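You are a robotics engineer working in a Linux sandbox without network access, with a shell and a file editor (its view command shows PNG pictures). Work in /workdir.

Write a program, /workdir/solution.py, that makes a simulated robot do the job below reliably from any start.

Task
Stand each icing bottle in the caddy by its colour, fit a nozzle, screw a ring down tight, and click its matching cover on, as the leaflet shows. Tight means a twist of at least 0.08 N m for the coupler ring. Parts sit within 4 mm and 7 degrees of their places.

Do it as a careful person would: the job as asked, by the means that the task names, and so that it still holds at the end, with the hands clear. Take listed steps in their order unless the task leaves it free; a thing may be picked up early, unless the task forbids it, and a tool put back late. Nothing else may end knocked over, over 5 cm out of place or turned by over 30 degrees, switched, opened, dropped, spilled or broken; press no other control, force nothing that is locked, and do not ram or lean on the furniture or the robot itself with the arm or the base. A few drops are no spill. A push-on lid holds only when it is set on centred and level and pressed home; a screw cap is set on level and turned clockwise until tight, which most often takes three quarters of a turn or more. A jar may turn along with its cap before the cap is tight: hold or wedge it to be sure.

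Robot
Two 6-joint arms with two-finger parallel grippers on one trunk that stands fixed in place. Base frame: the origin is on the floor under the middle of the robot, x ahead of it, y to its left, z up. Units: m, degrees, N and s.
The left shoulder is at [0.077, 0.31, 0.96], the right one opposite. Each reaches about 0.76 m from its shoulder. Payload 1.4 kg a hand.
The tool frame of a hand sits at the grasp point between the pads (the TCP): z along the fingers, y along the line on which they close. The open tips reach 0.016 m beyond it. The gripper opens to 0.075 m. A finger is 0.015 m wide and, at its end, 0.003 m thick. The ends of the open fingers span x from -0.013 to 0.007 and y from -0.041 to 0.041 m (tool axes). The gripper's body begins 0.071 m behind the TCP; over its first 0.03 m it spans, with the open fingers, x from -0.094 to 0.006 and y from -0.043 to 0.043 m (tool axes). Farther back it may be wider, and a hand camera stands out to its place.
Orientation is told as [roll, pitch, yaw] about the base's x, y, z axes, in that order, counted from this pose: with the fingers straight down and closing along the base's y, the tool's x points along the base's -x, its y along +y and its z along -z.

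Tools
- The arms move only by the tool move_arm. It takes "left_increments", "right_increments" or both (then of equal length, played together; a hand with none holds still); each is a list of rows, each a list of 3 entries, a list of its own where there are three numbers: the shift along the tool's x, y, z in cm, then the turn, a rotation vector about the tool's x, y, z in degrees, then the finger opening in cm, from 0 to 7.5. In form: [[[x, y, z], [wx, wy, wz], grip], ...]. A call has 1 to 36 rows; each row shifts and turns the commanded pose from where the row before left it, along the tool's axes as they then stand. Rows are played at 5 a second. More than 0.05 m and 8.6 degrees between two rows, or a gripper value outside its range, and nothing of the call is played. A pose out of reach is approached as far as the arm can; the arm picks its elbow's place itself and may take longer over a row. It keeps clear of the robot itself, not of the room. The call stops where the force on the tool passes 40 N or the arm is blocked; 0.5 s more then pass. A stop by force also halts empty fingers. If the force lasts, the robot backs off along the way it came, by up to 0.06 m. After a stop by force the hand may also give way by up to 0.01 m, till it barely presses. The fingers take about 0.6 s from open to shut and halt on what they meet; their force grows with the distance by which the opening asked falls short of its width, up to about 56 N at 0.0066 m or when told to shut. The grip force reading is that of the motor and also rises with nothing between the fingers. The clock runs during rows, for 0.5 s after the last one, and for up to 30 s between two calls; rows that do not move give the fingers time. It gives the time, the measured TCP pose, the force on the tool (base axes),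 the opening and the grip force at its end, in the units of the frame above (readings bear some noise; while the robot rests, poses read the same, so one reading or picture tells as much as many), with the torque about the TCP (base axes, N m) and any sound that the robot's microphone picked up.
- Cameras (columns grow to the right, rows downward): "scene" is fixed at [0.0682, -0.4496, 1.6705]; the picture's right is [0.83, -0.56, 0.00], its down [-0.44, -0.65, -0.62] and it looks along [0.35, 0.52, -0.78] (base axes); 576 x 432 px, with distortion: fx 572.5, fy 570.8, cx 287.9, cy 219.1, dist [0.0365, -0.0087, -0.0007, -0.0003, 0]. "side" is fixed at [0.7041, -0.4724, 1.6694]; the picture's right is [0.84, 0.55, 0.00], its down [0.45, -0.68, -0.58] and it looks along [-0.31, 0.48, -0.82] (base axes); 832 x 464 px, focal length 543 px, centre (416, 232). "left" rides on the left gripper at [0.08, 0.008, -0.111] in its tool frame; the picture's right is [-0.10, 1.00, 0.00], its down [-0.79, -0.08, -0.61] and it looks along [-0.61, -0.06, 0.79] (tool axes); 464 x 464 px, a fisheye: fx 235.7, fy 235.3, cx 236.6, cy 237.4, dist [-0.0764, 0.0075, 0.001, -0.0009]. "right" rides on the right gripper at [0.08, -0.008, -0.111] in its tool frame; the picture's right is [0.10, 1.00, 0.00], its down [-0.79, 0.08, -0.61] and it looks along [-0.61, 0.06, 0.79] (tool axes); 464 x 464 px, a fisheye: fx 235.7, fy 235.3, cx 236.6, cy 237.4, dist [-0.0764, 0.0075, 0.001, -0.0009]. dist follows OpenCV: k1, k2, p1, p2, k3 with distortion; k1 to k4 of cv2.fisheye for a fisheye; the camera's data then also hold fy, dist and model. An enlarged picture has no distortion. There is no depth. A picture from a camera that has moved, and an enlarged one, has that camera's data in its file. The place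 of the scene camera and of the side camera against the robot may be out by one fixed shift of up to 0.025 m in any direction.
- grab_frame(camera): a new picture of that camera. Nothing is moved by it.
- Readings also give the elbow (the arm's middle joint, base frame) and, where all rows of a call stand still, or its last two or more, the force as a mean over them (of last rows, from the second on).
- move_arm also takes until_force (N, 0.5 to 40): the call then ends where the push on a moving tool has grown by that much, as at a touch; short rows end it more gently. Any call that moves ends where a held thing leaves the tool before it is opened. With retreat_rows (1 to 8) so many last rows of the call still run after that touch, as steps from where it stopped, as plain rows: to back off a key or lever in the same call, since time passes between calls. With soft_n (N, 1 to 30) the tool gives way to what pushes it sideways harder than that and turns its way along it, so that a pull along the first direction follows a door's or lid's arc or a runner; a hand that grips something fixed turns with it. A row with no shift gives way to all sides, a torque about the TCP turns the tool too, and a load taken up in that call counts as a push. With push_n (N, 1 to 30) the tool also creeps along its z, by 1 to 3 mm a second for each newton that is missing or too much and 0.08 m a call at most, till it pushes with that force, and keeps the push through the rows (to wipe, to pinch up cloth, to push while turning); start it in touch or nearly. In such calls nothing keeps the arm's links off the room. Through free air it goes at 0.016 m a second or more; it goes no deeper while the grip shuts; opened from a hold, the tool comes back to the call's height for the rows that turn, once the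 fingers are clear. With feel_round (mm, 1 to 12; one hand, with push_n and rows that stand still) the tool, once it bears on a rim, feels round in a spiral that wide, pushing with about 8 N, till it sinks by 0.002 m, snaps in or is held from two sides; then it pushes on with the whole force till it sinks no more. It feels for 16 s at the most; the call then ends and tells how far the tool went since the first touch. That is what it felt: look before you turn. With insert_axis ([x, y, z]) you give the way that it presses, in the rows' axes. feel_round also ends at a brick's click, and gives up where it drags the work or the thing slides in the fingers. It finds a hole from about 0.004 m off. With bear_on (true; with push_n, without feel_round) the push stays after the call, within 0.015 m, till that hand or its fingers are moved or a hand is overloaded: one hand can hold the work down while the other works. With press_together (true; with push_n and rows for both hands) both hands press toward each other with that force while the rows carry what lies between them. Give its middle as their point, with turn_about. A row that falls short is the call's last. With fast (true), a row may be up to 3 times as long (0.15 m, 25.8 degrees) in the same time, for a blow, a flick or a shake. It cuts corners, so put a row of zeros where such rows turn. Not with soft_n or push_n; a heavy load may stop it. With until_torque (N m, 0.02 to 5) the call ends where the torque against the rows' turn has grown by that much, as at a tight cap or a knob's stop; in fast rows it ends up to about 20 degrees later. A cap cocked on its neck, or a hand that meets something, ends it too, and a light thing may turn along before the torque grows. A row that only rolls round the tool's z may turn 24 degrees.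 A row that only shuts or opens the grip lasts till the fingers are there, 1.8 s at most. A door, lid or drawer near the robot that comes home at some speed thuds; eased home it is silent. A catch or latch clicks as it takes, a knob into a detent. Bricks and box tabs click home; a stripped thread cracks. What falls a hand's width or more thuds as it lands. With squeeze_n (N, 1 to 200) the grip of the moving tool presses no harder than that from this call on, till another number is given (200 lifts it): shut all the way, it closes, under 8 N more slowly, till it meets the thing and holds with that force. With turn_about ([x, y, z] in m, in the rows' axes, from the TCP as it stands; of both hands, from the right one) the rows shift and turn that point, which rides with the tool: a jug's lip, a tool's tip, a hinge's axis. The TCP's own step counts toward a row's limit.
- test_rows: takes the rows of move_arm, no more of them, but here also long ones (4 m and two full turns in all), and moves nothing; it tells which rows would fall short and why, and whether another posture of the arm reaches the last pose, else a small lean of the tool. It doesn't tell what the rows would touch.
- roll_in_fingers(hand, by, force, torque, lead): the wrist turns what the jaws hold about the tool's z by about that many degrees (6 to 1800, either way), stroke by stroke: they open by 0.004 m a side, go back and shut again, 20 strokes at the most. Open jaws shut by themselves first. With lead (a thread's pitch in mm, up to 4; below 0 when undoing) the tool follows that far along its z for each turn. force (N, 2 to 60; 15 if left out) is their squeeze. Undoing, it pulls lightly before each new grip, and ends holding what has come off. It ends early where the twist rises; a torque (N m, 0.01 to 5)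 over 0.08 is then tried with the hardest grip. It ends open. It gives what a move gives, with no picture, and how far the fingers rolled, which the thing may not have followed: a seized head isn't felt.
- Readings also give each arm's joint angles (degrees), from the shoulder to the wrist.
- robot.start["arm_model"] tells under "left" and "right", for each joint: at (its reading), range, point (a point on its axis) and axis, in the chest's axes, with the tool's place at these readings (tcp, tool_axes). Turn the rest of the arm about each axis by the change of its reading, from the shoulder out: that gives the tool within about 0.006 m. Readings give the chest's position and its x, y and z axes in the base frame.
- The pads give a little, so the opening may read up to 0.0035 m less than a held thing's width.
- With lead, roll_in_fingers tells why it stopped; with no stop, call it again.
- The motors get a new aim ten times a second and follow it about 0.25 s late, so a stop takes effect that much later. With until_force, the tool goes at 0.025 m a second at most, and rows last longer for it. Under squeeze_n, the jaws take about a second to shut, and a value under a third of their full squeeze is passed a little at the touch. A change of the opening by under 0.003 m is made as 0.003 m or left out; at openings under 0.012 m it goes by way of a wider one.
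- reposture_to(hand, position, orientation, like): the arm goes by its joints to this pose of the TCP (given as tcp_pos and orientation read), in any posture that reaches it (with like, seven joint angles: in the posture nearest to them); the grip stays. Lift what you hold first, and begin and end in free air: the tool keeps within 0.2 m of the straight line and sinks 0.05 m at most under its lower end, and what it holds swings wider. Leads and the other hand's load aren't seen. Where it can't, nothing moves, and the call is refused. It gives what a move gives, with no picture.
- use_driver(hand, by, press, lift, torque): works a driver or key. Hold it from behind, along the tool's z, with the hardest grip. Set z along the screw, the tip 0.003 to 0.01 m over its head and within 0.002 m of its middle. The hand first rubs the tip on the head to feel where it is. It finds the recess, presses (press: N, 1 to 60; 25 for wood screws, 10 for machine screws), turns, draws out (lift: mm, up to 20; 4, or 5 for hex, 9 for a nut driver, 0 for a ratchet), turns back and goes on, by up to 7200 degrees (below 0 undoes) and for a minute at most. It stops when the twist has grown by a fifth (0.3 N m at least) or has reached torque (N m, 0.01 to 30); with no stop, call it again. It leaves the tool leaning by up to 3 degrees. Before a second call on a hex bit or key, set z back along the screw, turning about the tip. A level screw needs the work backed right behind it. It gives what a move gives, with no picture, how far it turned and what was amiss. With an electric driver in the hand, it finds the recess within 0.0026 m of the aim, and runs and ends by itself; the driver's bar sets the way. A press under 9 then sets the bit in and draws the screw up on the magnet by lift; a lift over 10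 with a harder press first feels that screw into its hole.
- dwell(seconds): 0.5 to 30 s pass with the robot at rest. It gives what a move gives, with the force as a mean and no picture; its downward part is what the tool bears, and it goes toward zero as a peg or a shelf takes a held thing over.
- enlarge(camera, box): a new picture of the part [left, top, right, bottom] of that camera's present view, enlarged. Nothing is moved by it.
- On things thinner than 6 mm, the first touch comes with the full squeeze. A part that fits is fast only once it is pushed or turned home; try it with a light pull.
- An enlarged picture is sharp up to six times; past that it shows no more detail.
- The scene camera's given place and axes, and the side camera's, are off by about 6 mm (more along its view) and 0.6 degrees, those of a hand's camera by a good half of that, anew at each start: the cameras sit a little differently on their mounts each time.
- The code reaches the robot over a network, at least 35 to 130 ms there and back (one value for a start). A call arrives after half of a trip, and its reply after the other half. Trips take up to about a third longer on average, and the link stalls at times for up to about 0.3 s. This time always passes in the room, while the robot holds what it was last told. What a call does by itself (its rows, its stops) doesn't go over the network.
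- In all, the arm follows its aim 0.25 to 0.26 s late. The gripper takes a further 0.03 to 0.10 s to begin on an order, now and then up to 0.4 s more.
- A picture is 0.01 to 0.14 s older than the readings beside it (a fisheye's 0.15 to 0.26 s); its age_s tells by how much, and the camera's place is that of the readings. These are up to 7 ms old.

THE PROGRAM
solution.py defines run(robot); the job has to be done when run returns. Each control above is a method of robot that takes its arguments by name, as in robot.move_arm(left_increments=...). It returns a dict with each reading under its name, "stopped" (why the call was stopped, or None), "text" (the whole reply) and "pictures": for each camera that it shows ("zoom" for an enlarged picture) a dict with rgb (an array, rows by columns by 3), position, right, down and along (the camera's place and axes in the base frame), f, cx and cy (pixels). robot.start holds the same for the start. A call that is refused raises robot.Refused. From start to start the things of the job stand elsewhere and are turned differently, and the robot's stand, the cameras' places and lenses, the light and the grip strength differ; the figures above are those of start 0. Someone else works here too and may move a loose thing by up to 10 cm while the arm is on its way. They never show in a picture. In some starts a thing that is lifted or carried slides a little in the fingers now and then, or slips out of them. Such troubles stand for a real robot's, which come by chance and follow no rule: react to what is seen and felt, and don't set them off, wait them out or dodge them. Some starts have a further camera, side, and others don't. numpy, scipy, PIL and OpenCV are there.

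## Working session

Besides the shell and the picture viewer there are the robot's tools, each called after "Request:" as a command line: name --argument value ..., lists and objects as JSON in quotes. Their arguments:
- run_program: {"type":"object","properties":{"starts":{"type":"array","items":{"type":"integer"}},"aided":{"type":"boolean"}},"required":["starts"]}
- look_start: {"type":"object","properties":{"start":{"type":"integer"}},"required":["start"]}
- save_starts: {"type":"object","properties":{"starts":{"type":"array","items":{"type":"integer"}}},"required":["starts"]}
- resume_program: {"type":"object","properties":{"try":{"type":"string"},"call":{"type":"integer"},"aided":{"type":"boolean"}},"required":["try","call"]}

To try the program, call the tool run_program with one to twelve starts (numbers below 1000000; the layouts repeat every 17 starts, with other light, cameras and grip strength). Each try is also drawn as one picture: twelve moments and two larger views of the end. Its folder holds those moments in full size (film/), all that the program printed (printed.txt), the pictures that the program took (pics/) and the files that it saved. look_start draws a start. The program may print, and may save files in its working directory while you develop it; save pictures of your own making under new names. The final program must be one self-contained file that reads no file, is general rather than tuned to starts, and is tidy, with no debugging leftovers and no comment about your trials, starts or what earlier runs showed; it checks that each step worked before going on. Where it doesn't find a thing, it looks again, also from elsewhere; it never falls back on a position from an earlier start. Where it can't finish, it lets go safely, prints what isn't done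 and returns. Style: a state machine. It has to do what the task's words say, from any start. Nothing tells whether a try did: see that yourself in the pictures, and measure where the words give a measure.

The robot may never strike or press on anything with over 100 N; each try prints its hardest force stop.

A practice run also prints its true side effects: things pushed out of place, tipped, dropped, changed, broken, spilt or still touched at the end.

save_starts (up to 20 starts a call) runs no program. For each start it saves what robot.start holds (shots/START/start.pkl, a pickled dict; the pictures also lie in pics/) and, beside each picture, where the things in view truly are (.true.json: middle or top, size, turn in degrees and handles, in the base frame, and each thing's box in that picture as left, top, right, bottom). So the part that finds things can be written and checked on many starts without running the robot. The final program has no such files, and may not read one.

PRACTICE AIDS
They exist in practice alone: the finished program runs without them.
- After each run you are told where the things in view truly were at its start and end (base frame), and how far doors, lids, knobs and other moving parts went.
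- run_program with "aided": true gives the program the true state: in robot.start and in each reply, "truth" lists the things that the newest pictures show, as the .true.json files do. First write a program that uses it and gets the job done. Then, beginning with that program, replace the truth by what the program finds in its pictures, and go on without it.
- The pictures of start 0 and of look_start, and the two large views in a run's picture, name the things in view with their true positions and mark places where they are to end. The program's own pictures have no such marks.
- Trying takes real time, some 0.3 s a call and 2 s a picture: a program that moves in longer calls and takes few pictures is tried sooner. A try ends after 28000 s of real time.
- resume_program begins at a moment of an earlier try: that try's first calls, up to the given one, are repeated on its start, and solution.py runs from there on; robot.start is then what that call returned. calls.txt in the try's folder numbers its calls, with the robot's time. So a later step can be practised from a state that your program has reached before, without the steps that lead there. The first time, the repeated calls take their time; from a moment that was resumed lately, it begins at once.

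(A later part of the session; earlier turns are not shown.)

```bash
cd /workdir && cat src/e_world.py src/f_plan.py
```

```text
# ---------------------------------------------------------------- the things on the table

class Part:
    """How one kind of part is handled, in mm and N.

    seat: its foot's height on what carries it; entry: how far above that it first meets it; pinch: the height
    at which it is held; width: its width there.
    """

    def __init__(self, seat, entry, pinch, width, squeeze, colours):
        self.seat, self.entry, self.pinch, self.width = np.array([seat, entry, pinch, width]) * MM
        self.squeeze, self.colours = squeeze, colours
        self.opening = self.width + 15 * MM


PARTS = {BOTTLE: Part(seat=8, entry=20, pinch=50, width=38, squeeze=15, colours=range(4)),
         NOZZLE: Part(seat=84, entry=10, pinch=7, width=17, squeeze=8, colours=range(OTHER + 1)),
         RING: Part(seat=80, entry=36, pinch=8.5, width=29, squeeze=15, colours=[PALE]),
         COVER: Part(seat=105, entry=11, pinch=11.5, width=17, squeeze=25, colours=range(4))}
SEEN, HIDDEN, MISSING = "seen", "hidden", "missing"


class World:
    """The things, kept up to date from the hand cameras."""

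    CELL = 0.01
    IN_HAND = np.array([1.5 * MM, 0.3 * MM, 1.5 * MM, 0.8 * DEG, 1.2 * DEG, 0.8 * DEG])
    SLIDE = np.array([4 * MM, 0.3 * MM, 4 * MM, 2 * DEG, 8 * DEG, 2 * DEG])

    def __init__(self, robot):
        self.link, self.belief = Link(robot), Belief()
        self.arms = self.left, self.right = [Arm(self.link, self.belief, side) for side in ("left", "right")]
        self.caddy, self.leaflet = Thing(self.belief, CADDY), Thing(self.belief, LEAFLET)
        self.parts = [Thing(self.belief, shape, k if shape in (BOTTLE, COVER) else None)
                      for shape in PARTS for k in range(4)]
        self.things = [self.caddy, self.leaflet] + self.parts
        xs, ys = (np.arange(low, high, self.CELL) for low, high in WORK_AREA.T)
        self.cells = mesh(xs, ys, [TABLE_Z]).reshape(len(xs), len(ys), 3)
        self.wood = np.zeros(self.cells.shape[:2], bool)
        self.placed = set()

    def other(self, arm):
        return self.right if arm is self.left else self.left

    def known(self):
        return [thing for thing in self.things if thing.known]

    def unfound(self):
        return [thing for thing in self.things if thing.anchor is None]

    def view(self, arm, picture, skip=None):
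        blockers = [(Fingers(each.opening), each.pose) for each in self.arms]
        blockers += [(thing.shape, thing.pose) for thing in self.known() if thing is not skip]
        return View(picture, arm.camera, blockers)

    # ---- following known things

    @staticmethod
    def floor(view, shape, centre):
        """What even a perfect fit leaves in doubt."""
        sight, pixel = centre - view.camera.p, view.pixel_size(centre)
        floor = np.diag(np.repeat([0.04 * MM + 0.15 * pixel, 0.1 * DEG + 0.2 * pixel / shape.span], 3) ** 2)
        floor[:3, :3] += np.outer(sight, sight) * (0.003 + 0.25 * pixel / shape.span) ** 2
        floor[3:5, 3:5] += np.eye(2) * (0.8 * DEG) ** 2
        return floor

    def slack(self, thing):
        """How far the thing may have been nudged without having gone elsewhere."""
        if thing.in_hand:
            return self.SLIDE
        if thing.holder:
            return sigmas(2, 1.5, 3, 0)
        return sigmas(6, 0.5, 0.2, 0 if thing.shape in PARTS else 3)

    def see(self, arm, picture, thing, guess=None):
        """Fits the thing to the picture and learns from it. Tells if it is SEEN, HIDDEN or MISSING."""
        shape, pose, centre = thing.shape, thing.pose, thing.middle
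        view = self.view(arm, picture, thing)
        if view.pixel_size(centre) > shape.finest:
            return HIDDEN
        H = thing.sensitivity(centre) - arm.camera_sensitivity(centre)
        floor = self.floor(view, shape, centre)
        spread = H @ self.belief.P @ H.T + floor
        fit = view.fit(shape, pose, spread, guess)
        if fit is None or fit.share < 0.2:
            return HIDDEN
        if fit.quality < 0.88 and not guess:
            slack = H[:, thing.where] @ thing.root(self.slack(thing))
            loose = view.fit(shape, pose, spread + slack @ slack.T)
            if loose and loose.quality > max(shape.least + 0.05, fit.quality + 0.12):
                thing.loosen(self.slack(thing))
                fit = loose
        if fit.quality < shape.least or not self.colour_fits(view, thing, fit.pose):
            return MISSING if fit.share > 0.55 else HIDDEN
        self.belief.update(H, fit, floor)
        return SEEN

    @staticmethod
    def colour_fits(view, thing, pose):
        return thing.colour is None or view.colour_of(thing.shape, pose) not in set(range(4)) - {thing.colour}

    def see_fingers(self, arm, picture):
        view, fingers, tool = View(picture, arm.camera), Fingers(arm.opening), arm.pose
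        H = arm.sensitivity(tool.p) - arm.camera_sensitivity(tool.p)
        floor = self.floor(view, fingers, tool.p)
        fit = view.fit(fingers, tool, H @ self.belief.P @ H.T + floor)
        if fit and fit.quality > 0.6:
            self.belief.update(H, fit, floor)

    def see_all(self, arm, picture):
        """Follows every known thing that the picture shows, and tells how each fared."""
        camera = arm.camera
        things = [t for t in self.known() if picture.shows(picture.project(camera.local(t.middle)), -60)]
        things.sort(key=lambda thing: (thing.holder is not arm, -thing.shape.span))
        return {thing: self.see(arm, picture, thing) for thing in things}

    # ---- finding things

    def take_in(self, arm, picture):
        """Learns all that the picture shows: known things, moved or new ones, and the bare table."""
        if picture.lens and not any(part.holder is arm for part in self.parts):
            self.see_fingers(arm, picture)
        if not self.oriented(arm, picture):
            return
        outcomes = self.see_all(arm, picture)
        for thing, outcome in outcomes.items():
            if outcome == MISSING and not thing.holder and thing is not self.leaflet:
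                thing.lose()
        if picture.lens:
            self.find_furniture(arm, picture)
        if self.caddy.known:
            for shape in (BOTTLE, RING, COVER, NOZZLE):
                self.find_parts(arm, picture, shape)
            view = self.view(arm, picture)
            near = np.linalg.norm(self.cells - view.camera.p, axis=-1) < 0.6
            self.wood |= near & (view.class_at(self.cells) == WOOD)

    def oriented(self, arm, picture):
        """Whether the arm's camera is placed well enough to follow things; the caddy gives its first bearings."""
        if arm not in self.placed and picture.lens:
            view = View(picture, arm.camera, [(Fingers(arm.opening), arm.pose)])
            for fit in self.trial_fits(arm, view, CADDY, sweep_caddy(view), sigmas(4, 1, 0.5, 3))[:1]:
                if fit.quality > CADDY.least + 0.15:
                    if self.caddy.known:
                        self.caddy.loosen(sigmas(1, 0, 0, 0.2))
                        self.see(arm, picture, self.caddy, guess=fit.pose)
                    self.placed.add(arm)
        return arm in self.placed

    def trial_fits(self, arm, view, shape, poses, doubt):
        """Fits at these poses, the best first; the camera's own doubt counts too."""
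        fits = []
        for pose in poses:
            centre = pose.apply(shape.middle)
            H = arm.camera_sensitivity(centre)
            fits.append(view.fit(shape, pose, H @ self.belief.P @ H.T + np.diag(doubt**2)))
        return sorted((fit for fit in fits if fit and fit.share > 0.5), key=lambda fit: -fit.quality)

    def adopt(self, arm, picture, thing, pose, doubt):
        """Takes the thing to be where the picture shows it, standing level at that pose's height."""
        thing.put(pose, doubt)
        if self.see(arm, picture, thing, guess=pose) != SEEN:
            thing.anchor = None

    @staticmethod
    def grounded(view, shape, pose, height):
        """The level pose at that height which looks the same from the camera."""
        centre, eye = pose.apply(shape.middle), view.camera.p
        centre = eye + (centre - eye) * (height + shape.middle[2] - eye[2]) / (centre - eye)[2]
        return Pose(centre - shape.middle, rot(heading(pose.R[:, 0]) * UP))

    def find_furniture(self, arm, picture):
        for thing in (self.caddy, self.leaflet):
            if not thing.known and (thing is self.caddy or self.caddy.known):
                view, shape = self.view(arm, picture), thing.shape
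                poses = sweep_caddy(view) if shape is CADDY else sweep_leaflet(view, self.caddy.pose)
                for fit in self.trial_fits(arm, view, shape, poses, sigmas(4, 1, 0.5, 3))[:1]:
                    if fit.quality > shape.least + 0.1:
                        pose = self.grounded(view, shape, fit.pose, TABLE_Z)
                        self.adopt(arm, picture, thing, pose, sigmas(25, 0.3, 0.1, 5))

    def find_parts(self, arm, picture, shape):
        wanted = [thing for thing in self.unfound() if thing.shape is shape]
        if not wanted or (picture.lens and shape is not BOTTLE):
            return
        view = self.view(arm, picture)
        poses = sweep_part(view, shape, [Pose(UP * (TABLE_Z + TRAY_Z) / 2)], PARTS[shape].colours)
        for fit in self.trial_fits(arm, view, shape, poses, sigmas(2, 2, 0.5, 0)):
            colour = view.colour_of(shape, fit.pose)
            takers = [thing for thing in wanted if thing.anchor is None and thing.colour in (None, colour)]
            pose = self.grounded(view, shape, fit.pose, self.ground_under(view, shape, fit.pose))
            if takers and fit.quality > shape.least + 0.05 and self.room_for(shape, pose):
                self.adopt(arm, picture, takers[0], pose, sigmas(12, 1.0, 0.3, 0))

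    @staticmethod
    def ground_under(view, shape, pose):
        """The height of the table or of the tray, by the colour round the part's foot."""
        around = Edges.circle(pose.p, shape.radius + 5 * MM, ANY, 4 * MM).points
        return TABLE_Z if (view.class_at(around) == WOOD).mean() > 0.35 else TRAY_Z

    def room_for(self, shape, pose):
        middle = pose.apply(shape.middle)[None]
        return all(t.shape.distance(t.pose.local(middle))[0] > shape.radius - 4 * MM for t in self.known())

    def small_parts_hint(self, arm, picture):
        """Where a whole picture seems to show rings, or None."""
        view = self.view(arm, picture)
        poses = sweep_part(view, RING, [Pose(UP * TRAY_Z)], [PALE])
        fits = self.trial_fits(arm, view, RING, poses, sigmas(2, 2, 0.5, 0))
        feet = [fit.pose.p for fit in fits if fit.quality > RING.least]
        return np.median(feet[:4], 0) if feet else None

    def near_table(self, point):
        """Whether the table is known to reach near that point, or might for all that is known."""
        cells = self.cells[self.wood] if self.wood.any() else self.cells.reshape(-1, 3)
        return (np.linalg.norm(cells - point, axis=1) < 0.12).sum() > 15

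    def free_spots(self):
        """Places on the bare table, away from its edges and from all things."""
        inland = cv2.distanceTransform(np.pad(self.wood, 1).astype(np.uint8), cv2.DIST_L2, 5)[1:-1, 1:-1]
        spots = self.cells[::2, ::2][inland[::2, ::2] * self.CELL > 0.045]
        for thing in self.known():
            if not thing.in_hand:
                spots = spots[thing.shape.distance(thing.pose.local(spots)) > 0.05]
        return spots


# ---------------------------------------------------------------- choosing arms, grasps and routes

TRAVEL_Z = 0.912


def hand_points(opening):
    """Points over the hand in the tool frame, and the room that each needs."""
    half, balls = opening / MM / 2, []
    for z in np.arange(16, -57, -6):
        thick = np.interp(z, [-56, -30, -10, 0, 16], [26, 15.7, 7.5, 5.7, 3])
        back = min(-7, -8 - 0.92 * (12 - z))
        for x, y in ((6, 0), (6, thick), (back, 2), ((6 + back) / 2, 1 + thick / 2)):
            balls += [(x, half + y, z, 0), (x, -half - y, z, 0)]
    balls += [(x, y, z, 10) for x, y, z in mesh(np.linspace(-85, -3, 6), np.linspace(-34, 34, 5), [-76, -95])]
    balls += [(80, 0, -111, 24), (55, 0, -118, 16), (30, 0, -125, 16)]
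    balls += [(-44, 0, -131, 45), (-83, 8, -166, 45), (-46, -9, -240, 45)]
    balls = np.array(balls) * MM
    return balls[:, :3], balls[:, 3] + 1.5 * MM + 0.035 * np.linalg.norm(balls[:, :3] - PINCH, axis=1)


def hold_for(shape, tilt):
    """The pose, in the tool frame, of an upright part that is held with the hand tilted."""
    height = max(PARTS[shape].pinch, (2.5 + 4 * np.cos(tilt) + 7 * abs(np.sin(tilt))) * MM)
    return hand_at(UP * height, attitude(0, tilt)).inverse()


def squared(hold):
    """The same hold, with the round part spun so that its y lies along the closing line."""
    x = unit(np.cross([0, 1, 0], hold.axis))
    return Pose(hold.p, np.c_[x, np.cross(hold.axis, x), hold.axis])


class Site:
    """Where a part's foot is to be taken from or set down, and how far it rises straight from there."""

    def __init__(self, shape, foot, rise):
        self.shape, self.foot, self.rise = shape, foot, rise

    def tool(self, hold, yaw):
        return Pose(self.foot.p, turn_onto(UP, self.foot.axis) @ rot(yaw * UP)) @ squared(hold).inverse()

    def standoff(self, hold, yaw):
        """The hand drawn back along its fingers till they are clear of the part."""
        back = self.shape.height - PARTS[self.shape].pinch + 16 * MM
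        return self.tool(hold, yaw) @ Pose([0, 0, -back])


class Grasp:
    def __init__(self, arm, hold, yaw, score):
        self.arm, self.hold, self.yaw, self.score = arm, hold, yaw, score
        self.tilt = np.arctan2(-hold.axis[0], -hold.axis[2])


class Planner:
    """Rates hand poses against the arms' reach and the things as they stand now."""

    TILTS = np.array([16, 8, 24, 0, 31, 37, 42, -9]) * DEG
    SWINGS = np.array([0, 15, -15, 30, -30, 45, -45, 60, -60, 80, -80]) * DEG
    LEAST_MARGIN = 3.5 * DEG

    def __init__(self, world):
        self.world, self.rated = world, {}
        self.solids = [(thing.shape, thing.pose) for thing in world.known() if not thing.in_hand]

    def clearance(self, tool, hand, site=None):
        """The least spare room round the hand. Parts stacked at the site may be touched."""
        points, room = tool.apply(hand[0]), hand[1]
        least = (points[:, 2] - room - TRAY_Z - 5 * MM)[room > 3 * MM].min()
        for shape, pose in self.solids:
            local = pose.local(points)
            near = np.linalg.norm(local - shape.middle, axis=1) < shape.span + room + 0.015
            if shape in PARTS and site and np.linalg.norm((pose.p - site.foot.p)[:2]) < 0.012:
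                continue
            near |= shape is LEAFLET
            if near.any():
                least = min(least, (shape.distance(local[near]) - room[near]).min())
        return least

    def rate(self, arm, site, poses, hand):
        """A score of up to 2 for these poses, or None if one of them won't do."""
        margin = room = 1.0
        for pose in poses:
            margin = min(margin, arm.margin(pose))
            if margin < self.LEAST_MARGIN:
                return None
        for pose in poses + [poses[0].nudged(poses[0].twist_to(poses[-1]) / 2)]:
            room = min(room, self.clearance(pose, hand, site))
            if room < 0:
                return None
        return min(margin / (14 * DEG), 1) + min(room / (6 * MM), 1)

    def rate_yaw(self, arm, site, hold, yaw):
        tool = site.tool(hold, yaw)
        return self.rate(arm, site, [tool, tool.shifted(site.rise * UP), site.standoff(hold, yaw)],
                         hand_points(PARTS[site.shape].opening))

    def grasp(self, arm, site, hold):
        """The best way to have the part at the site with that hold, or None."""
        best = None
        if arm.range(site.foot.p) < 0.72:
            for swing in self.SWINGS:
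                cost = 0.5 * abs(swing)
                if best and best.score > 2 - cost:
                    break
                yaw = arm.bearing(site.foot.p) + swing
                score = self.rate_yaw(arm, site, hold, yaw)
                if score is not None and (best is None or score - cost > best.score):
                    best = Grasp(arm, hold, yaw, score - cost)
        return best

    def grasps(self, site):
        """The best grasp at the site for each arm and tilt that has one."""
        if site not in self.rated:
            found = {(arm, tilt): self.grasp(arm, site, hold_for(site.shape, tilt))
                     for arm in self.world.arms for tilt in self.TILTS}
            self.rated[site] = {key: grasp for key, grasp in found.items() if grasp}
        return self.rated[site]

    def direct(self, source, target):
        """The grasp at the source that also serves best at the target, with its score for both; or None."""
        options = []
        for (arm, tilt), there in self.grasps(target).items():
            here = self.grasps(source).get((arm, tilt))
            if here:
                score = min(here.score, there.score) + 0.1 * (here.score + there.score) - 0.7 * abs(tilt - 15 * DEG)
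                options.append(Grasp(arm, here.hold, here.yaw, score))
        return max(options, key=lambda grasp: grasp.score, default=None)

    def relay(self, source, target):
        """A grasp at the source, and a free spot from which the part can be taken anew for the target."""
        firsts, seconds = (sorted(self.grasps(site).values(), key=lambda g: -g.score) for site in (source, target))
        spots = self.world.free_spots()
        options = []
        for first in firsts[:4]:
            for second in seconds[:4]:
                misfit = sum(self.range_misfit(grasp, spots) for grasp in (first, second))
                misfit += 0.1 * np.linalg.norm(spots - source.foot.p, axis=1)
                for spot in spots[np.argsort(misfit)[:12:3]]:
                    site = Site(source.shape, Pose(spot), 0.02)
                    legs = [self.grasp(grasp.arm, site, grasp.hold) for grasp in (first, second)]
                    if all(legs):
                        options.append((min(grasp.score for grasp in legs + [first, second]), first, site))
                        break
            if options and max(option[0] for option in options) > 1.3:
                break
        return max(options, key=lambda option: option[0], default=(0, None, None))[1:]

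    @staticmethod
    def range_misfit(grasp, spots):
        """How far the spots lie from the range that suits the grasp's tilt."""
        ranges = np.linalg.norm((spots - grasp.arm.chain.base)[:, :2], axis=1)
        return np.maximum(np.abs(ranges - 0.33 - 0.22 * grasp.tilt) - 0.05, 0)

    def resting_place(self, arm, part):
        """A free spot at which the arm can stand the part that it holds, or None."""
        spots = self.world.free_spots()
        misfit = self.range_misfit(Grasp(arm, part.own, 0, 0), spots)
        for spot in spots[np.argsort(misfit + 0.1 * np.linalg.norm(spots - part.pose.p, axis=1))[:60:3]]:
            site = Site(part.shape, Pose(spot), 0.02)
            if self.grasp(arm, site, part.own):
                return site
        return None

    def stroke(self, site):
        """The grasp, at its stroke's middle, that turns a ring farthest at a time, and half that stroke."""
        step, options = 7.5 * DEG, []
        hand = hand_points(PARTS[RING].opening)
        for (arm, tilt), grasp in self.grasps(site).items():
            ends = []
            for way in (step, -step):
                yaw = grasp.yaw
                while abs(yaw + way - grasp.yaw) < 62 * DEG and self.rate(
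                        arm, site, [site.tool(grasp.hold, yaw + way)], hand):
                    yaw += way
                ends.append(yaw)
            score = min(ends[0] - ends[1], 100 * DEG) + 0.3 * grasp.score - 0.8 * abs(tilt - 10 * DEG)
            options.append((score, grasp, *ends))
        return max(options, key=lambda option: option[0], default=(0, None, 0, 0))[1:]

    # ---- routes

    @staticmethod
    def within_reach(arm, pose):
        """The pose, tilted about the pinch as little as it takes to be in reach; or None."""
        pinch = pose.apply(PINCH)
        outwards = np.cross(flat(arm.bearing(pinch)), UP)
        for tilt in (0, 5, -5, 10, -10, 16, -16, 22, -22, 30, -30, 38):
            tilted = pose.turned(tilt * DEG * outwards, pinch)
            if arm.margin(tilted) > 2.5 * DEG:
                return tilted
        return None

    @staticmethod
    def arc(arm, start, goal, pull):
        """Poses that swing the hand round the arm's post from start to goal, drawn in by pull on the way."""
        (a, b), base = (pose.apply(PINCH) for pose in (start, goal)), arm.chain.base
        sweep = wrap(arm.bearing(b) - arm.bearing(a))
        twist = rotvec(rot(-sweep * UP) @ goal.R @ start.R.T)
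        count = int(max(np.linalg.norm(b - a) / 0.06, np.linalg.norm(twist) / (16 * DEG))) + 1
        poses = []
        for share in np.arange(1, count + 1) / count:
            radius = arm.range(a) + share * (arm.range(b) - arm.range(a)) - pull * np.sin(np.pi * share)
            pinch = base * [1, 1, 0] + radius * flat(arm.bearing(a) + share * sweep)
            pinch[2] = a[2] + share * (b[2] - a[2])
            poses.append(hand_at(pinch, rot(share * sweep * UP) @ rot(share * twist) @ start.R))
        return poses

    def route(self, arm, goal):
        """Poses that lift the hand to travelling height and bring it over the goal."""
        hand = hand_points(arm.grip)
        for part in self.world.parts:
            if part.holder is arm:
                rims = [Edges.circle(UP * z, r, ANY, 0.01).points for r, z in part.shape.outline]
                skin = part.own.apply(np.vstack(rims))
                hand = np.vstack([hand[0], skin]), np.r_[hand[1], np.full(len(skin), 3 * MM)]
        for extra, pull in ((0, 0), (0, 0.06), (0.025, 0.03), (0.025, 0.12), (0.06, 0.08)):
            start, end = (pose.shifted(UP * max(TRAVEL_Z + extra - pose.apply(PINCH)[2], 0))
                          for pose in (arm.pose, goal))
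            climb = start.p - arm.pose.p
            lift = [arm.pose.shifted(share * climb) for share in (0.35, 0.7, 1.0) if climb[2] > 0.004]
            poses = [self.within_reach(arm, pose) for pose in lift + self.arc(arm, start, end, pull)]
            if all(poses) and all(self.clearance(pose, hand) > 0 for pose in poses[len(lift):]):
                return poses
        raise Trouble(f"there is no clear way for the {arm.side} arm")
```

```bash
cd /workdir && cat src/g_job.py
```

```text
# ---------------------------------------------------------------- the job

class Job:
    """The state machine. Each state is a method that does one step, checks it and returns the next state."""

    OUTLOOKS = (("left", [0.30, 0.33, 0.95], 0, 22), ("left", [0.38, 0.18, 0.96], -10, 30),
                ("right", [0.33, -0.20, 0.95], 15, 24))
    PITCH, THREAD = 2.5 * MM, 900 * DEG
    RING_DOWN = 74 * MM
    COLOURS = range(4)
    MOST_TRIES, MOST_TROUBLES, MOST_SEARCHES = 6, 45, 3

    def __init__(self, robot):
        self.world = World(robot)
        self.arm = self.spotter = self.part = self.grasp = self.spot = self.step = None
        self.parked, self.tries, self.searches, self.turned = set(), Counter(), Counter(), Counter()
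        self.troubles, self.hint = 0, None

    def run(self):
        state = self.survey
        while state:
            try:
                state = state()
            except Trouble as trouble:
                print(f"{state.__name__}: {trouble}")
                self.troubles += 1
                self.tries[self.step] += 1
                state = self.recover if self.troubles < self.MOST_TROUBLES else self.finish

    # ---- what stands where

    def seated(self, shape, colour):
        """The part of that shape that sits on the stack of that colour, or None."""
        if shape is BOTTLE:
            return next((t for t in self.world.parts if t.holder is self.world.caddy and t.colour == colour), None)
        bottle = self.seated(BOTTLE, colour)
        return next((t for t in self.world.parts if bottle and t.holder is bottle and t.shape is shape), None)

    def done(self, shape, colour):
        part = self.seated(shape, colour)
        return part is not None and (part.fast or shape in (BOTTLE, NOZZLE))

    def open_steps(self):
        """The steps of the leaflet's earliest stage that are still to be done and can be."""
        colours = self.COLOURS
        for shape in PARTS:
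            steps = [(shape, c) for c in colours if not self.done(shape, c) and self.tries[shape, c] < self.MOST_TRIES]
            if steps:
                return steps
            colours = [c for c in colours if self.done(shape, c)]
        return []

    def seat_of(self, shape, colour):
        """What carries the part of that step, and the part's place on it."""
        if shape is BOTTLE:
            return self.world.caddy, Pose([CADDY.HOLES[colour], 0, CADDY.FLOOR])
        return self.seated(BOTTLE, colour), Pose(UP * PARTS[shape].seat)

    def seat_site(self, shape, colour):
        carrier, place = self.seat_of(shape, colour)
        if not carrier.known:
            raise Trouble("the caddy is not where it was")
        return Site(shape, carrier.pose @ place, PARTS[shape].entry + 12 * MM)

    def destination(self):
        return self.spot or self.seat_site(*self.step)

    @staticmethod
    def site_of(part):
        if not part.known:
            raise Trouble(f"the {part} is not where it was")
        return Site(part.shape, part.pose, 0.022)

    # ---- moving and looking

    def travel(self, arm, goal):
        """Takes one arm over the goal at travelling height, with the other one out of its way."""
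        self.park(self.world.other(arm))
        self.parked.discard(arm)
        self.arm, self.spotter = arm, None
        arm.go(*Planner(self.world).route(arm, goal), rest=1)

    def park(self, arm):
        if arm not in self.parked:
            goal = hand_at([0.25, 0.46 * arm.sign, 0.96], attitude(0, 8 * DEG))
            arm.go(*Planner(self.world).route(arm, goal))
            self.parked.add(arm)

    def watch(self, point):
        """Sets the idle hand where its camera sees the point from the side, past its own fingers."""
        arm = self.world.other(self.arm)
        pinch = np.array([0.25, arm.sign * np.clip(arm.sign * point[1] + 0.36, 0.2, 0.46), 0.94])
        yaw = heading(point - pinch + [0.09, 0, 0]) + arm.sign * 40 * DEG
        self.parked.discard(arm)
        arm.go(*Planner(self.world).route(arm, hand_at(pinch, attitude(yaw, 10 * DEG))), rest=1)
        self.spotter = arm

    def overlook(self, point):
        """Puts the nearer hand's camera where it sees that point well."""
        arm = min(self.world.arms, key=lambda arm: arm.range(point) + (0 if arm is self.arm else 0.08))
        reach, yaw = np.clip(arm.range(point) - 0.09, 0.19, 0.46), arm.bearing(point)
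        pinch = np.r_[(arm.chain.base + reach * flat(yaw))[:2], TRAVEL_Z + 0.01]
        arm.grip = 0.075
        self.travel(arm, hand_at(pinch, attitude(yaw, np.interp(reach, [0.19, 0.3, 0.46], [5, 22, 30]) * DEG)))
        return arm

    def look(self, point, radius, *needed):
        """Enlarged pictures round the point, which have to show the needed things. Returns all that they show."""
        seen = set()
        for arm in filter(None, (self.arm, self.spotter)):
            outcomes = self.world.see_all(arm, arm.photograph(point, radius))
            seen |= {thing for thing, outcome in outcomes.items() if outcome == SEEN}
        for thing in needed:
            if thing not in seen:
                raise Trouble(f"the {thing} is not seen where it should be")
        return seen

    def glide(self, pose_at, start, end, step=4 * MM, true_to=None):
        """Moves through pose_at(gap) in small steps. Returns the gap that is left if something is in the way."""
        arm = self.arm
        for gap in np.linspace(start, end, int(np.ceil((start - end) / step - 0.01)) + 1)[1:]:
            if not arm.go(pose_at(gap), step=0.006):
                return (arm.pose.p - pose_at(0).p) @ unit(pose_at(1).p - pose_at(0).p)
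        for _ in range(3 if true_to else 0):
            miss = arm.pose.apply(PINCH) - pose_at(end).apply(PINCH)
            if np.linalg.norm(miss * [1, 1, 0.4]) < true_to or not arm.go(pose_at(end)):
                break
        return None

    def holds(self, part):
        return abs(self.arm.opening - PARTS[part.shape].width + 1.2 * MM) < 3.6 * MM

    def check_hold(self):
        if not self.holds(self.part):
            raise Trouble(f"the {self.part} is not between the fingers")

    # ---- states: finding things and choosing the next step

    def survey(self):
        world = self.world
        for side, pinch, yaw, tilt in self.OUTLOOKS:
            arm = getattr(world, side)
            arm.grip = 0.075
            self.travel(arm, hand_at(pinch, attitude(yaw * DEG, tilt * DEG)))
            picture = arm.photograph()
            world.take_in(arm, picture)
        self.hint = world.small_parts_hint(arm, picture)
        return self.choose

    def likely_place(self, thing):
        """Where to begin looking: where the thing was last, or among its like."""
        if thing.last_place is not None:
            return thing.last_place
        small = thing.shape in (NOZZLE, RING, COVER)
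        alike = [t.pose.p for t in self.world.known() if (t.shape in (NOZZLE, RING, COVER)) == small]
        if alike:
            return np.mean(alike, 0)
        return self.hint if small and self.hint is not None else WORK_AREA.mean(0) * [1, 0]

    def sought(self):
        return [thing for thing in self.world.unfound() if self.searches[thing] < self.MOST_SEARCHES]

    def search(self):
        """Looks the table over, patch by patch, outwards from where the thing is likely to be."""
        world, thing = self.world, self.sought()[0]
        self.searches[thing] += 1
        centre = np.r_[self.likely_place(thing)[:2], TRAY_Z]
        shifts = mesh(np.arange(-4, 5), np.arange(-8, 9), [0]) * 0.14 @ rot(self.searches[thing] * 0.5 * UP)
        patches = [centre + shift for shift in sorted(shifts, key=np.linalg.norm)]
        for patch in filter(world.near_table, patches):
            arm = self.overlook(patch)
            world.take_in(arm, arm.photograph())
            if thing.shape in (NOZZLE, RING, COVER):
                world.take_in(arm, arm.photograph(patch, 0.125))
            if thing.anchor is not None:
                self.searches[thing] = 0
                break
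        return self.choose

    def choose(self):
        self.step = self.part = self.spot = None
        if self.sought():
            return self.search
        steps = self.open_steps()
        if not steps or not self.world.caddy.known:
            return self.finish
        for self.step in steps:
            self.part = self.seated(*self.step)
            if self.part:
                return self.screw
        planner, right = Planner(self.world), self.world.right
        targets = {step: self.seat_site(*step) for step in steps}
        sources = {t: self.site_of(t) for t in self.world.known() if t.shape is steps[0][0] and not t.holder}
        pairs = [(step, part) for step in steps for part in sources if part.colour in (None, step[1])]
        pairs.sort(key=lambda pair: (self.tries[pair[0]], -right.range(targets[pair[0]].foot.p),
                                     -right.range(pair[1].pose.p)))
        for self.step, self.part in pairs:
            self.grasp = planner.direct(sources[self.part], targets[self.step])
            if self.grasp:
                return self.fetch
        for self.step, self.part in pairs:
            self.grasp, self.spot = planner.relay(sources[self.part], targets[self.step])
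            if self.grasp:
                return self.fetch
        self.step, self.part = steps[0], None
        raise Trouble(f"there is no way to bring a {steps[0][0].name} to its place")

    # ---- states: bringing a part

    def reach_for(self):
        """Brings the open fingers round the part, looking three times on the way."""
        part, grasp, world = self.part, self.grasp, self.world
        arm, shape, planned = grasp.arm, part.shape, part.pose.p
        arm.grip = PARTS[shape].opening
        self.travel(arm, self.site_of(part).standoff(grasp.hold, grasp.yaw))
        whole = shape is BOTTLE or part.holder
        world.take_in(arm, arm.photograph() if whole else arm.photograph(part.middle, 0.075))
        site = self.site_of(part)
        if np.linalg.norm(site.foot.p - planned) > 0.02 or not Planner(world).rate_yaw(arm, site, grasp.hold, grasp.yaw):
            raise Trouble(f"things have moved round the {part}")
        if part.holder or (shape is not BOTTLE and grasp.tilt > 20 * DEG):
            self.watch(part.middle)
        if not arm.go(site.standoff(grasp.hold, grasp.yaw), step=0.02, rest=1):
            raise Trouble(f"something is in the way over the {part}")

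        def pose_at(gap):
            return self.site_of(part).tool(grasp.hold, grasp.yaw) @ Pose([0, 0, -gap])

        radius, gap = min(shape.span + 0.02, 0.06), np.linalg.norm(arm.pose.p - pose_at(0).p)
        self.look(part.middle, radius, part)
        left = self.glide(pose_at, gap, 5 * MM, step=9 * MM)
        if left is None:
            self.look(part.middle, radius, part)
            left = self.glide(pose_at, 5 * MM, 0, step=3 * MM, true_to=1.1 * MM)
        if left is not None:
            raise Trouble(f"the fingers are held up at the {part}")

    def fetch(self):
        self.reach_for()
        arm, part = self.arm, self.part
        hold = squared(arm.pose.inverse() @ part.pose)
        arm.set_grip(0, squeeze_n=PARTS[part.shape].squeeze)
        self.check_hold()
        centred = Pose(hold.p * [1, 0, 1], turn_onto(hold.axis, hold.axis * [1, 0, 1]) @ hold.R)
        part.put(centred, self.world.IN_HAND, arm)
        arm.go(arm.pose.shifted(UP * 0.022), step=0.008, rest=1)
        self.check_hold()
        self.look(part.middle, min(part.shape.span + 0.012, 0.06), part)
        return self.carry

    def carry(self):
        arm, part, site = self.arm, self.part, self.destination()
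        self.grasp = Planner(self.world).grasp(arm, site, part.own)
        if self.grasp is None:
            self.spot = Planner(self.world).resting_place(arm, part)
            if self.spot is None:
                raise Trouble(f"the {part} cannot be set down as it is held")
            return self.carry
        self.travel(arm, site.tool(part.own, self.grasp.yaw).shifted(site.rise * UP))
        self.check_hold()
        self.world.take_in(arm, arm.photograph())
        moved = np.linalg.norm(self.destination().foot.p - site.foot.p) > 0.015
        if moved or not Planner(self.world).rate_yaw(arm, self.destination(), part.own, self.grasp.yaw):
            raise Trouble(f"things have moved where the {part} is to go")
        if not self.spot:
            self.watch(site.foot.p)
        return self.lower

    def lower(self):
        """Lines the held part up with its place by sight and lowers it till it rests there."""
        arm, part = self.arm, self.part
        entry, needed = 0, [part]
        if not self.spot:
            entry, needed = PARTS[part.shape].entry, [part, self.seat_of(*self.step)[0]]

        def pose_at(gap):
            return self.destination().tool(part.own, self.grasp.yaw).shifted(gap * UP)

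        def look(*needed):
            self.check_hold()
            low, high = self.destination().foot.p - UP * 0.02, part.pose.apply(UP * min(part.shape.height, 0.06))
            self.look((low + high) / 2, np.linalg.norm(high - low) / 2 + 0.022, *needed)

        if not arm.go(pose_at(entry + 18 * MM), pose_at(entry + 14 * MM), step=0.015, rest=1):
            raise Trouble(f"something is in the way under the {part}")
        look(*needed)
        gap, left = entry + 14 * MM, None
        for stop in [entry + 5 * MM] + [12 * MM] * int(entry > 30 * MM):
            left = self.glide(pose_at, gap, stop, step=3.5 * MM) if left is None else left
            if left is None:
                look(part)
                gap = stop - 3 * MM
                left = self.glide(pose_at, stop, gap, true_to=1.0 * MM)
        left = self.glide(pose_at, gap, -1 * MM, step=3.5 * MM) if left is None else left
        if left is not None and left > 3 * MM:
            raise Trouble(f"the {part} is held up {left / MM:.0f} mm over its place")
        return self.press if part.shape is COVER and not self.spot else self.release

    def release(self):
        arm, part, site = self.arm, self.part, self.destination()
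        hold = part.own
        arm.set_grip(PARTS[part.shape].opening)
        if self.spot:
            part.put(site.foot, sigmas(2.5, 0.5, 0.5, 0))
        else:
            carrier, place = self.seat_of(*self.step)
            self.world.caddy.loosen(sigmas(0.7, 0, 0, 0.3))
            carrier.loosen(sigmas(0.7, 0, 0.2, 0))
            part.put(place, sigmas(1.3, 1.5, 2.5, 0), carrier)
        arm.go(arm.pose @ Pose([0, 0, -0.006]), site.standoff(hold, self.grasp.yaw), step=0.012, rest=1)
        return self.inspect

    def inspect(self):
        """Checks that the part stands at its place."""
        part = self.part
        centre = part.middle if self.spot else part.pose.p + UP * (0.035 if part.shape is BOTTLE else -0.004)
        if part not in self.look(centre, 0.062 if part.shape is BOTTLE else 0.045):
            part.lose()
            raise Trouble(f"the {part} is not seen where it was set down")
        if not self.spot:
            carrier, place = self.seat_of(*self.step)
            miss = part.own.p - place.p
            if np.linalg.norm(miss[:2]) > 3.2 * MM or abs(miss[2]) > 3 * MM or part.own.axis[2] < np.cos(5.5 * DEG):
                part.fast = False
                part.put(part.pose, sigmas(1.5, 1.5, 2, 0))
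                raise Trouble(f"the {part} does not sit right")
            part.put(Pose(np.r_[part.own.p[:2], place.p[2]]), sigmas(0.5, 0.3, 0.4, 0), carrier)
        return self.choose

    # ---- states: fastening

    def bear(self, rest, force, asked):
        """Presses down from that reading till the force is felt. Returns what had to be asked for."""
        arm = self.arm
        for _ in range(3):
            stop = arm.play([arm.pressing(rest, asked)], step=0.007, rest=1)
            if stop:
                raise Trouble(f"the {arm.side} arm stopped: {stop}")
            short = force - arm.value("force")[2]
            if short < 2.0:
                break
            asked += short
        return asked

    def press(self):
        """Pushes the held cover down, ever harder, till it clicks."""
        arm, link = self.arm, self.world.link
        rest, link.heard = arm.command, ""
        for asked in np.arange(8, 50, 4):
            stop = arm.play([arm.pressing(rest, asked)], step=0.004, rest=1)
            if stop or "snap" in link.heard or arm.value("force")[2] > 24:
                break
        self.part.fast = "snap" in link.heard
        arm.play([rest], step=0.007, rest=1)
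        if not self.part.fast:
            raise Trouble(f"the {self.part} does not click")
        return self.release

    def swing(self, start, end):
        """True tool poses that turn the hand about the ring from one yaw to another."""
        site, count = self.site_of(self.part), int(abs(end - start) / (7.6 * DEG)) + 1
        return [site.tool(self.grasp.hold, yaw) for yaw in np.linspace(start, end, count + 1)[1:]]

    def twist(self, angle, force, asked, **options):
        """One stroke: grips the ring, bears down, turns it clockwise and lets go.

        Returns how far the hand turned, whether the torque stopped it, and the push that had to be asked for.
        """
        arm, ring = self.arm, self.part
        arm.set_grip(0, squeeze_n=200 if force > 15 else 28)
        self.check_hold()
        start, centre = arm.pose, ring.middle
        sink = min(self.PITCH * angle / (2 * np.pi), max(ring.own.p[2] - self.RING_DOWN, 0))
        shares = np.linspace(0, 1, int(angle / (7 * DEG)) + 2)
        path = arm.readings_for([start.turned(-s * angle * UP, centre).shifted(-s * sink * UP) for s in shares])
        asked = self.bear(path[0], force, asked)
        stop = arm.play([arm.pressing(read, asked) for read in path[1:]], **options)
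        if stop and "torque" not in stop:
            raise Trouble(f"the {arm.side} arm stopped: {stop}")
        turned = -rotvec(arm.pose.R @ start.R.T)[2]
        arm.play([arm.read if stop else path[-1]], step=0.009)
        arm.set_grip(PARTS[RING].width + 11 * MM)
        ring.anchor = ring.anchor.shifted(-UP * sink * turned / angle)
        ring.loosen(sigmas(0.05, 0.3, 0.1, 0))
        ring.holder.loosen(sigmas(0.6, 0, 0.1, 0))
        self.world.caddy.loosen(sigmas(0.5, 0, 0, 0.15))
        return turned, stop is not None, asked

    def screw(self):
        """Runs the ring down its thread, then turns it till it resists, bearing down so that the bottle stays."""
        ring = self.part
        self.grasp, first, last = Planner(self.world).stroke(self.site_of(ring))
        if self.grasp is None or first - last < 14 * DEG:
            raise Trouble("no hand can turn the ring")
        self.reach_for()
        arm, yaw, asked, stops, strokes = self.arm, self.grasp.yaw, {}, 0, 0
        while stops < 3:
            if self.turned[ring] > 2.2 * self.THREAD:
                self.turned[ring] = self.THREAD
                raise Trouble("the ring does not come tight")
            arm.go(*self.swing(yaw, first))
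            if strokes % 2:
                self.look(ring.pose.p, 0.04)
            self.glide(lambda gap: self.site_of(ring).tool(self.grasp.hold, first), 0, 0, true_to=1.0 * MM)
            force, options = 12, {}
            if self.turned[ring] > self.THREAD - 70 * DEG:
                force, options = 23, {"until_torque": 0.12 if stops < 2 else 0.26}
            angle = first - last if stops < 2 else min(first - last, 45 * DEG)
            turned, stopped, asked[force] = self.twist(angle, force, asked.get(force, force), **options)
            stops = stops + 1 if stopped or stops == 2 else 0
            self.turned[ring] += turned
            yaw, strokes = first - turned, strokes + 1
        arm.go(*self.swing(yaw, self.grasp.yaw))
        arm.grip = PARTS[RING].opening
        arm.go(self.site_of(ring).standoff(self.grasp.hold, self.grasp.yaw), step=0.012, rest=1)
        ring.loosen(sigmas(0.3, 1.5, 2, 0))
        self.look(ring.pose.p, 0.045, ring)
        if ring.own.p[2] > self.RING_DOWN + 2 * MM or ring.own.axis[2] < np.cos(5.5 * DEG):
            raise Trouble("the ring resists before it is down")
        ring.fast = True
        return self.choose

    # ---- states: trouble and the end

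    def recover(self):
        """Gets the hand out of whatever went wrong, with the part if it still has it."""
        arm, part = self.arm, self.part
        arm.play([arm.read], step=0.008)
        if part and part.holder is arm:
            if self.holds(part):
                part.loosen(self.world.SLIDE)
                if self.tries[self.step] >= self.MOST_TRIES - 2 and not self.spot:
                    self.spot = Planner(self.world).resting_place(arm, part)
                if self.tries[self.step] < self.MOST_TRIES + 2:
                    return self.carry
            part.lose()
        elif part and part.known and not part.holder:
            part.loosen(sigmas(2, 0.5, 0.5, 0))
        if arm.grip < 0.01:
            arm.set_grip(min(max(arm.opening + 15 * MM, 0.035), 0.075))
        return self.choose

    def finish(self):
        for arm in sorted(self.world.arms, key=lambda arm: arm is not self.arm):
            try:
                self.park(arm)
            except Trouble as trouble:
                print(f"finish: {trouble}")
        undone = [f"{shape.name} of the {COLOUR_NAMES[c]} stack" for shape in PARTS for c in range(4)
                  if not self.done(shape, c)]
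        print("Not done: " + ", ".join(undone) if undone else "All four bottles are fitted.")
        return None


def run(robot):
    Job(robot).run()
```

```bash
cd /workdir && cat dev/debug.py dev/stop.py dev/build.py dev/r.py dev/l.sh dev/w.sh dev/s.sh dev/ins.py dev/m.py; ls runs | tail -20
```

```text
# ---- development hooks
import builtins, pickle, time, os
np.set_printoptions(precision=4, suppress=True, linewidth=200)
_LOG = open(os.environ.get('LOGTO', 'log.txt'), 'a')
_N = [0]; _REC = []; _TRUTH = [None]; _T0 = time.time()
def log(*a): builtins.print(*a, file=_LOG, flush=True)
def print(*a):
    log('PRINT', *a)
    if a[0].startswith(('All', 'Not')): builtins.print(*a)
def mm(v): return (np.asarray(v) * 1e3).round(1).tolist()
def dg(v): return (np.asarray(v) / DEG).round(1).tolist()
_call = Link.call
def _logged(self, control, **k):
    r = _call(self, control, **k); _N[0] += 1
    if control in ('grab_frame', 'enlarge'):
        _TRUTH[0] = r.get('truth'); return r
    for a in self.arms:
        if a.side + '_increments' in k or k.get('hand') == a.side:
            extra = [l for l in r['text'].split('\n') if not l.startswith(('left_', 'right_', 'clock', 'chest', 'left joints', 'right joints'))]
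            a._line = (f"#{_N[0]} t{r['clock']} {a.side[0]} n{len(k.get(a.side + '_increments', []))}", {x: y for x, y in k.items() if 'increments' not in x} or '', mm(a.pose.apply(PINCH)), 'F', r[a.side + '_force'], 'T', r[a.side + '_wrist_torque'], 'o', round(a.opening * 1e3, 1), r[a.side + '_gripper_force'], r['stopped'] or '', extra or '')
    return r
Link.call = _logged
_play = Arm.play
def _played(self, path, *a, **k):
    self._line = (); out = _play(self, path, *a, **k)
    log(*self._line, 'lag', mm(self.read.p - self.command.p))
    _REC.append((_N[0], self.side, self.q.copy(), self.command.p, self.command.R, self.read.p, self.read.R, self.value('force'), self.value('wrist_torque')))
    return out
Arm.play = _played
_update = Belief.update
def _updated(self, H, fit, floor): _update(self, H, fit, floor)
_fit = View.fit; _FITS = []
def _fitted(self, *a):
    f = _fit(self, *a); _FITS.append((self, f)); return f
View.fit = _fitted
_photo = Arm.photograph
def _photographed(self, *a):
    pic = _photo(self, *a); _flush(); pic.n = _N[0]; pic.draw = (255 * (pic.rgb[..., ::-1] / 255.) ** .7).astype(np.uint8).copy(); _PIC.append(pic); return pic
Arm.photograph = _photographed
_PIC = []
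def _flush():
    while _PIC:
        pic = _PIC.pop(); os.makedirs('dbg', exist_ok=True); cv2.imwrite(f'dbg/{pic.n:04d}.jpg', pic.draw[::-1, ::-1], [1, 90])
_see = World.see
def _seen(self, arm, picture, thing, **k):
    del _FITS[:]; out = _see(self, arm, picture, thing, **k)
    fits = [(v, f) for v, f in _FITS if f]
    if fits and hasattr(picture, 'draw'):
        v, f = fits[0]; best = max(fits, key=lambda x: x[1].quality)[1]
        if out != HIDDEN or thing.in_hand:
            p = thing.pose; e = ''
            if _TRUTH[0] and out == SEEN:
                c = [t for t in _TRUTH[0] if t['name'].endswith(thing.shape.name) or thing.shape is COVER and 'cover' in t['name']]
                c = [np.r_[t['centre'][:2], t['foot_top_z'][0]] - np.r_[thing.middle[:2], p.p[2]] for t in c]
                c = min(c, key=np.linalg.norm, default=None)
                if c is not None and np.linalg.norm(c) < .03: e = f'ERR{(-c * 1e3).round().astype(int).tolist()}'
            log(f"   see{arm.side[0]}#{picture.n} {thing}{'*' if thing.in_hand else ''} q" + '/'.join(f'{x.quality:.2f}' for _, x in fits), f"sh{f.share:.2f} n{f.count} d", mm(f.twist[:3]), dg(np.linalg.norm(f.twist[3:])), 'own', mm(thing.own.p), 'lean', dg(angle_between(p.axis, UP)), e, '' if out == SEEN else out.upper())
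        for u in v.outline(thing.shape, (f if out == SEEN and len(fits) == 1 else best).pose, 5)[1]:
            x, y = np.round(u).astype(int); picture.draw[y, x] = {SEEN: (0, 255, 0), HIDDEN: (255, 255, 0), MISSING: (0, 0, 255)}[out]
    return out
World.see = _seen
def _wrap(name):
    inner = getattr(Job, name)
    def state(self):
        if os.environ.get('CK', '1') == '1' and name in ('choose', 'lower', 'screw', 'search', 'recover'): save(self, name)
        g = self.grasp
        log(f'== {name} real{time.time() - _T0:.0f}', self.step and (self.step[0].name, COLOUR_NAMES[self.step[1]]), self.part or '',
            (g.arm.side, 'tilt', dg(np.arctan2(-g.hold.axis[0], -g.hold.axis[2])), 'yaw', dg(g.yaw), round(float(g.score), 2)) if g and name in ('fetch', 'lower') else '', self.spot and ('SPOT', mm(self.spot.foot.p)) or '')
        if STOP(self, name): _flush(); pickle.dump(_REC, open('rec.pkl', 'wb')); return None
        try: return inner(self)
        except Trouble: raise
        except Exception:
            import traceback; log('CRASH', traceback.format_exc()); builtins.print('CRASH'); return None
        finally:
            _flush()
            if name == 'finish': pickle.dump(_REC, open('rec.pkl', 'wb'))
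    state.__name__ = name; setattr(Job, name, state)
for _n in ('survey', 'search', 'choose', 'fetch', 'carry', 'lower', 'release', 'inspect', 'press', 'press_on_top', 'screw', 'recover', 'finish', 'review', 'set_upright', 'unscrew'):
    if hasattr(Job, _n): _wrap(_n)
def STOP(job, name): return False
class _P(pickle.Pickler):
    def persistent_id(s, o):
        if isinstance(o, type) and globals().get(o.__name__) is o: return 'g:' + o.__name__
        if isinstance(o, (Lathe, Block)): return 'g:' + o.name.upper()
        if o is s.robot: return 'robot'
def save(job, name):
    os.makedirs('ck', exist_ok=True); link = job.world.link; state = link.state
    link.state = {k: v for k, v in state.items() if k != 'pictures'}
    for a in job.world.arms: a.lens.soft = a.lens.rgb = a.lens.classes = None
    with open(f'ck/{_N[0]:04d}_{name}.ck', 'wb') as f:
        p = _P(f); p.robot = link.robot; p.dump((job, _N[0]))
    link.state = state
def load(robot, path):
    class U(pickle.Unpickler):
        def persistent_load(s, i): return robot if i == 'robot' else globals()[i[2:]]
    job, _N[0] = U(open(path, 'rb')).load(); return job
def resume(robot, path):
    job = load(robot, path); job.survey = getattr(job, path.split('/')[-1][5:-3]); job.run()
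Job.COLOURS = (0, 3)
def STOP(job, name): return job.troubles > 5
#!/usr/bin/env python3
# build.py [extra files...]: src/*.py + extras -> solution.py
import glob,sys,os
os.chdir('/workdir')
s=''.join(open(f).read() for f in sorted(glob.glob('src/*.py'))+sys.argv[1:])
compile(s,'solution.py','exec');open('solution.py','w').write(s);print(len(s.splitlines()),'lines')
def sub(f,*pairs):
    p='/workdir/src/'+f if not f.startswith(('dev','/')) else f;s=open(p).read()
    for a,b in zip(pairs[::2],pairs[1::2]):
        assert s.count(a)==1,(s.count(a),a[:70]);s=s.replace(a,b)
    open(p,'w').write(s)
def cut(f,start,end,new):
    p='/workdir/src/'+f if not f.startswith(('dev','/')) else f;s=open(p).read();assert s.count(start)==1,(s.count(start),start)
    a=s.index(start);b=s.index(end,a+1) if end else len(s);open(p,'w').write(s[:a]+new+s[b:])
#!/bin/bash
# l.sh start [batch]: compact log
d=$(ls -d /workdir/runs/${2:-*}_start$1 | tail -1); cat $d/log.txt | sed "s/, /,/g; s/'//g; s/  */ /g" | cut -c1-${W:-190}
#!/bin/bash
# w.sh start batch from to [grep -v pattern]: log lines between call numbers
W=${W:-150} /workdir/dev/l.sh $1 $2 | awk -v a=$3 -v b=$4 '{if(match($0,/#[0-9]+/)) n=substr($0,RSTART+1,RLENGTH-1)+0; if(n>=a&&n<=b) print}' | sed -E 's/ t[0-9.]+ / /; s/ T \[[^]]*\]//; s/ n[0-9]+ d / d/' | grep -vE "${5:-zzzz}"
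#!/bin/bash
# s.sh batch : troubles with the call numbers
for d in /workdir/runs/$1_start*; do echo "## $(basename $d) $(grep -E '^#' $d/log.txt | tail -1 | cut -d' ' -f1,2) $(grep '^==' $d/log.txt | tail -1 | cut -d' ' -f3) searches $(grep -c '== search' $d/log.txt) miss $(grep -c MISSING $d/log.txt)"; awk '/^#/{n=$1} /^==/{s=$0} /PRINT|CRASH/{sub(/PRINT/,"");print "  ",n,$0}' $d/log.txt | cut -c1-${W:-150}; done
#!/usr/bin/env python3
# per lowering: tilt, opening, ERR(part)-ERR(carrier) in radial/lateral/z at last look, spotter quality, outcome
import sys,re,glob,numpy as np
for d in sorted(glob.glob(f'/workdir/runs/{sys.argv[1]}_start*')):
    L=open(d+'/log.txt').read().split('\n');print('##',d.split('/')[-1])
    for i,l in enumerate(L):
        if not l.startswith('== lower') or 'SPOT' in l: continue
        m=re.search(r"\('(\w+)', '(\w+)'\).*\('(\w+)', 'tilt', ([-\d.]+), 'yaw', ([-\d.]+)",l);shape,col,side,tilt,yaw=m.groups()
        if len(sys.argv)>2 and shape not in sys.argv[2]: continue
        pe=ce=None;q={'l':[],'r':[]};out='';op='';n=''
        for k in L[i+1:]:
            if k.startswith('PRINT'): out=k[6:]
            if k.startswith('== ') and not k.startswith(('== release','== inspect','== press')): break
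            if k.startswith('== release'): op=op or 'x';done=True
            if k.startswith('#') and not op: op=re.search(r' o ([\d.]+)',k)[1];n=k.split()[0]
            e=re.search(r'ERR\[(.*?)\]',k)
            if '* q' in k:
                q[k[6]].append(re.search(r' q([\d./]+)',k)[1].split('/')[0][1:]+('h' if 'HIDDEN' in k else 'm' if 'MISS' in k else ''))
                if e: pe=np.array(eval(e[1]));ce_at=ce
            if e and (f'{col} bottle q' in k if shape!='bottle' else 'caddy q' in k): ce=np.array(eval(e[1]))
        y=np.radians(float(yaw));r=''
        if pe is not None and ce is not None: v=pe-ce;r=f'rad {v[0]*np.cos(y)+v[1]*np.sin(y):+.0f} lat {-v[0]*np.sin(y)+v[1]*np.cos(y):+.0f} z {v[2]:+d}'
        o='lr'.replace(side[0],'')
        print(n,shape[:4],col[:2],side[0],'t'+str(round(float(tilt))),'o'+op,r,'own',''.join(q[side[0]]),'spot',''.join(q[o]),out[:60])
#!/usr/bin/env python3
# m.py cols scale files...  -> view/m.png
import sys,cv2,os
sys.path.insert(0,os.path.dirname(__file__))
from mont import mont
cols=int(sys.argv[1]);sc=float(sys.argv[2]);ims=[]
for f in sys.argv[3:]:
    i=cv2.imread(f)
    if sc!=1: i=cv2.resize(i,None,fx=sc,fy=sc,interpolation=cv2.INTER_AREA if sc<1 else cv2.INTER_CUBIC)
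    if os.environ.get('G'): i=(255*(i/255.)**float(os.environ['G'])).astype('uint8')
    cv2.putText(i,os.path.basename(f)[:-4],(3,14),0,0.5,(0,255,255),1);ims.append(i)
cv2.imwrite('/workdir/view/m.png',mont(ims,cols))
013_start1
014_start1
015_start1
016_start0
016_start13
016_start2
016_start5
016_start6
016_start9
017_start0
017_start1
017_start13
017_start6
018_start13
018_start6
019_start6
020_start0
020_start1
020_start13
020_start6
```

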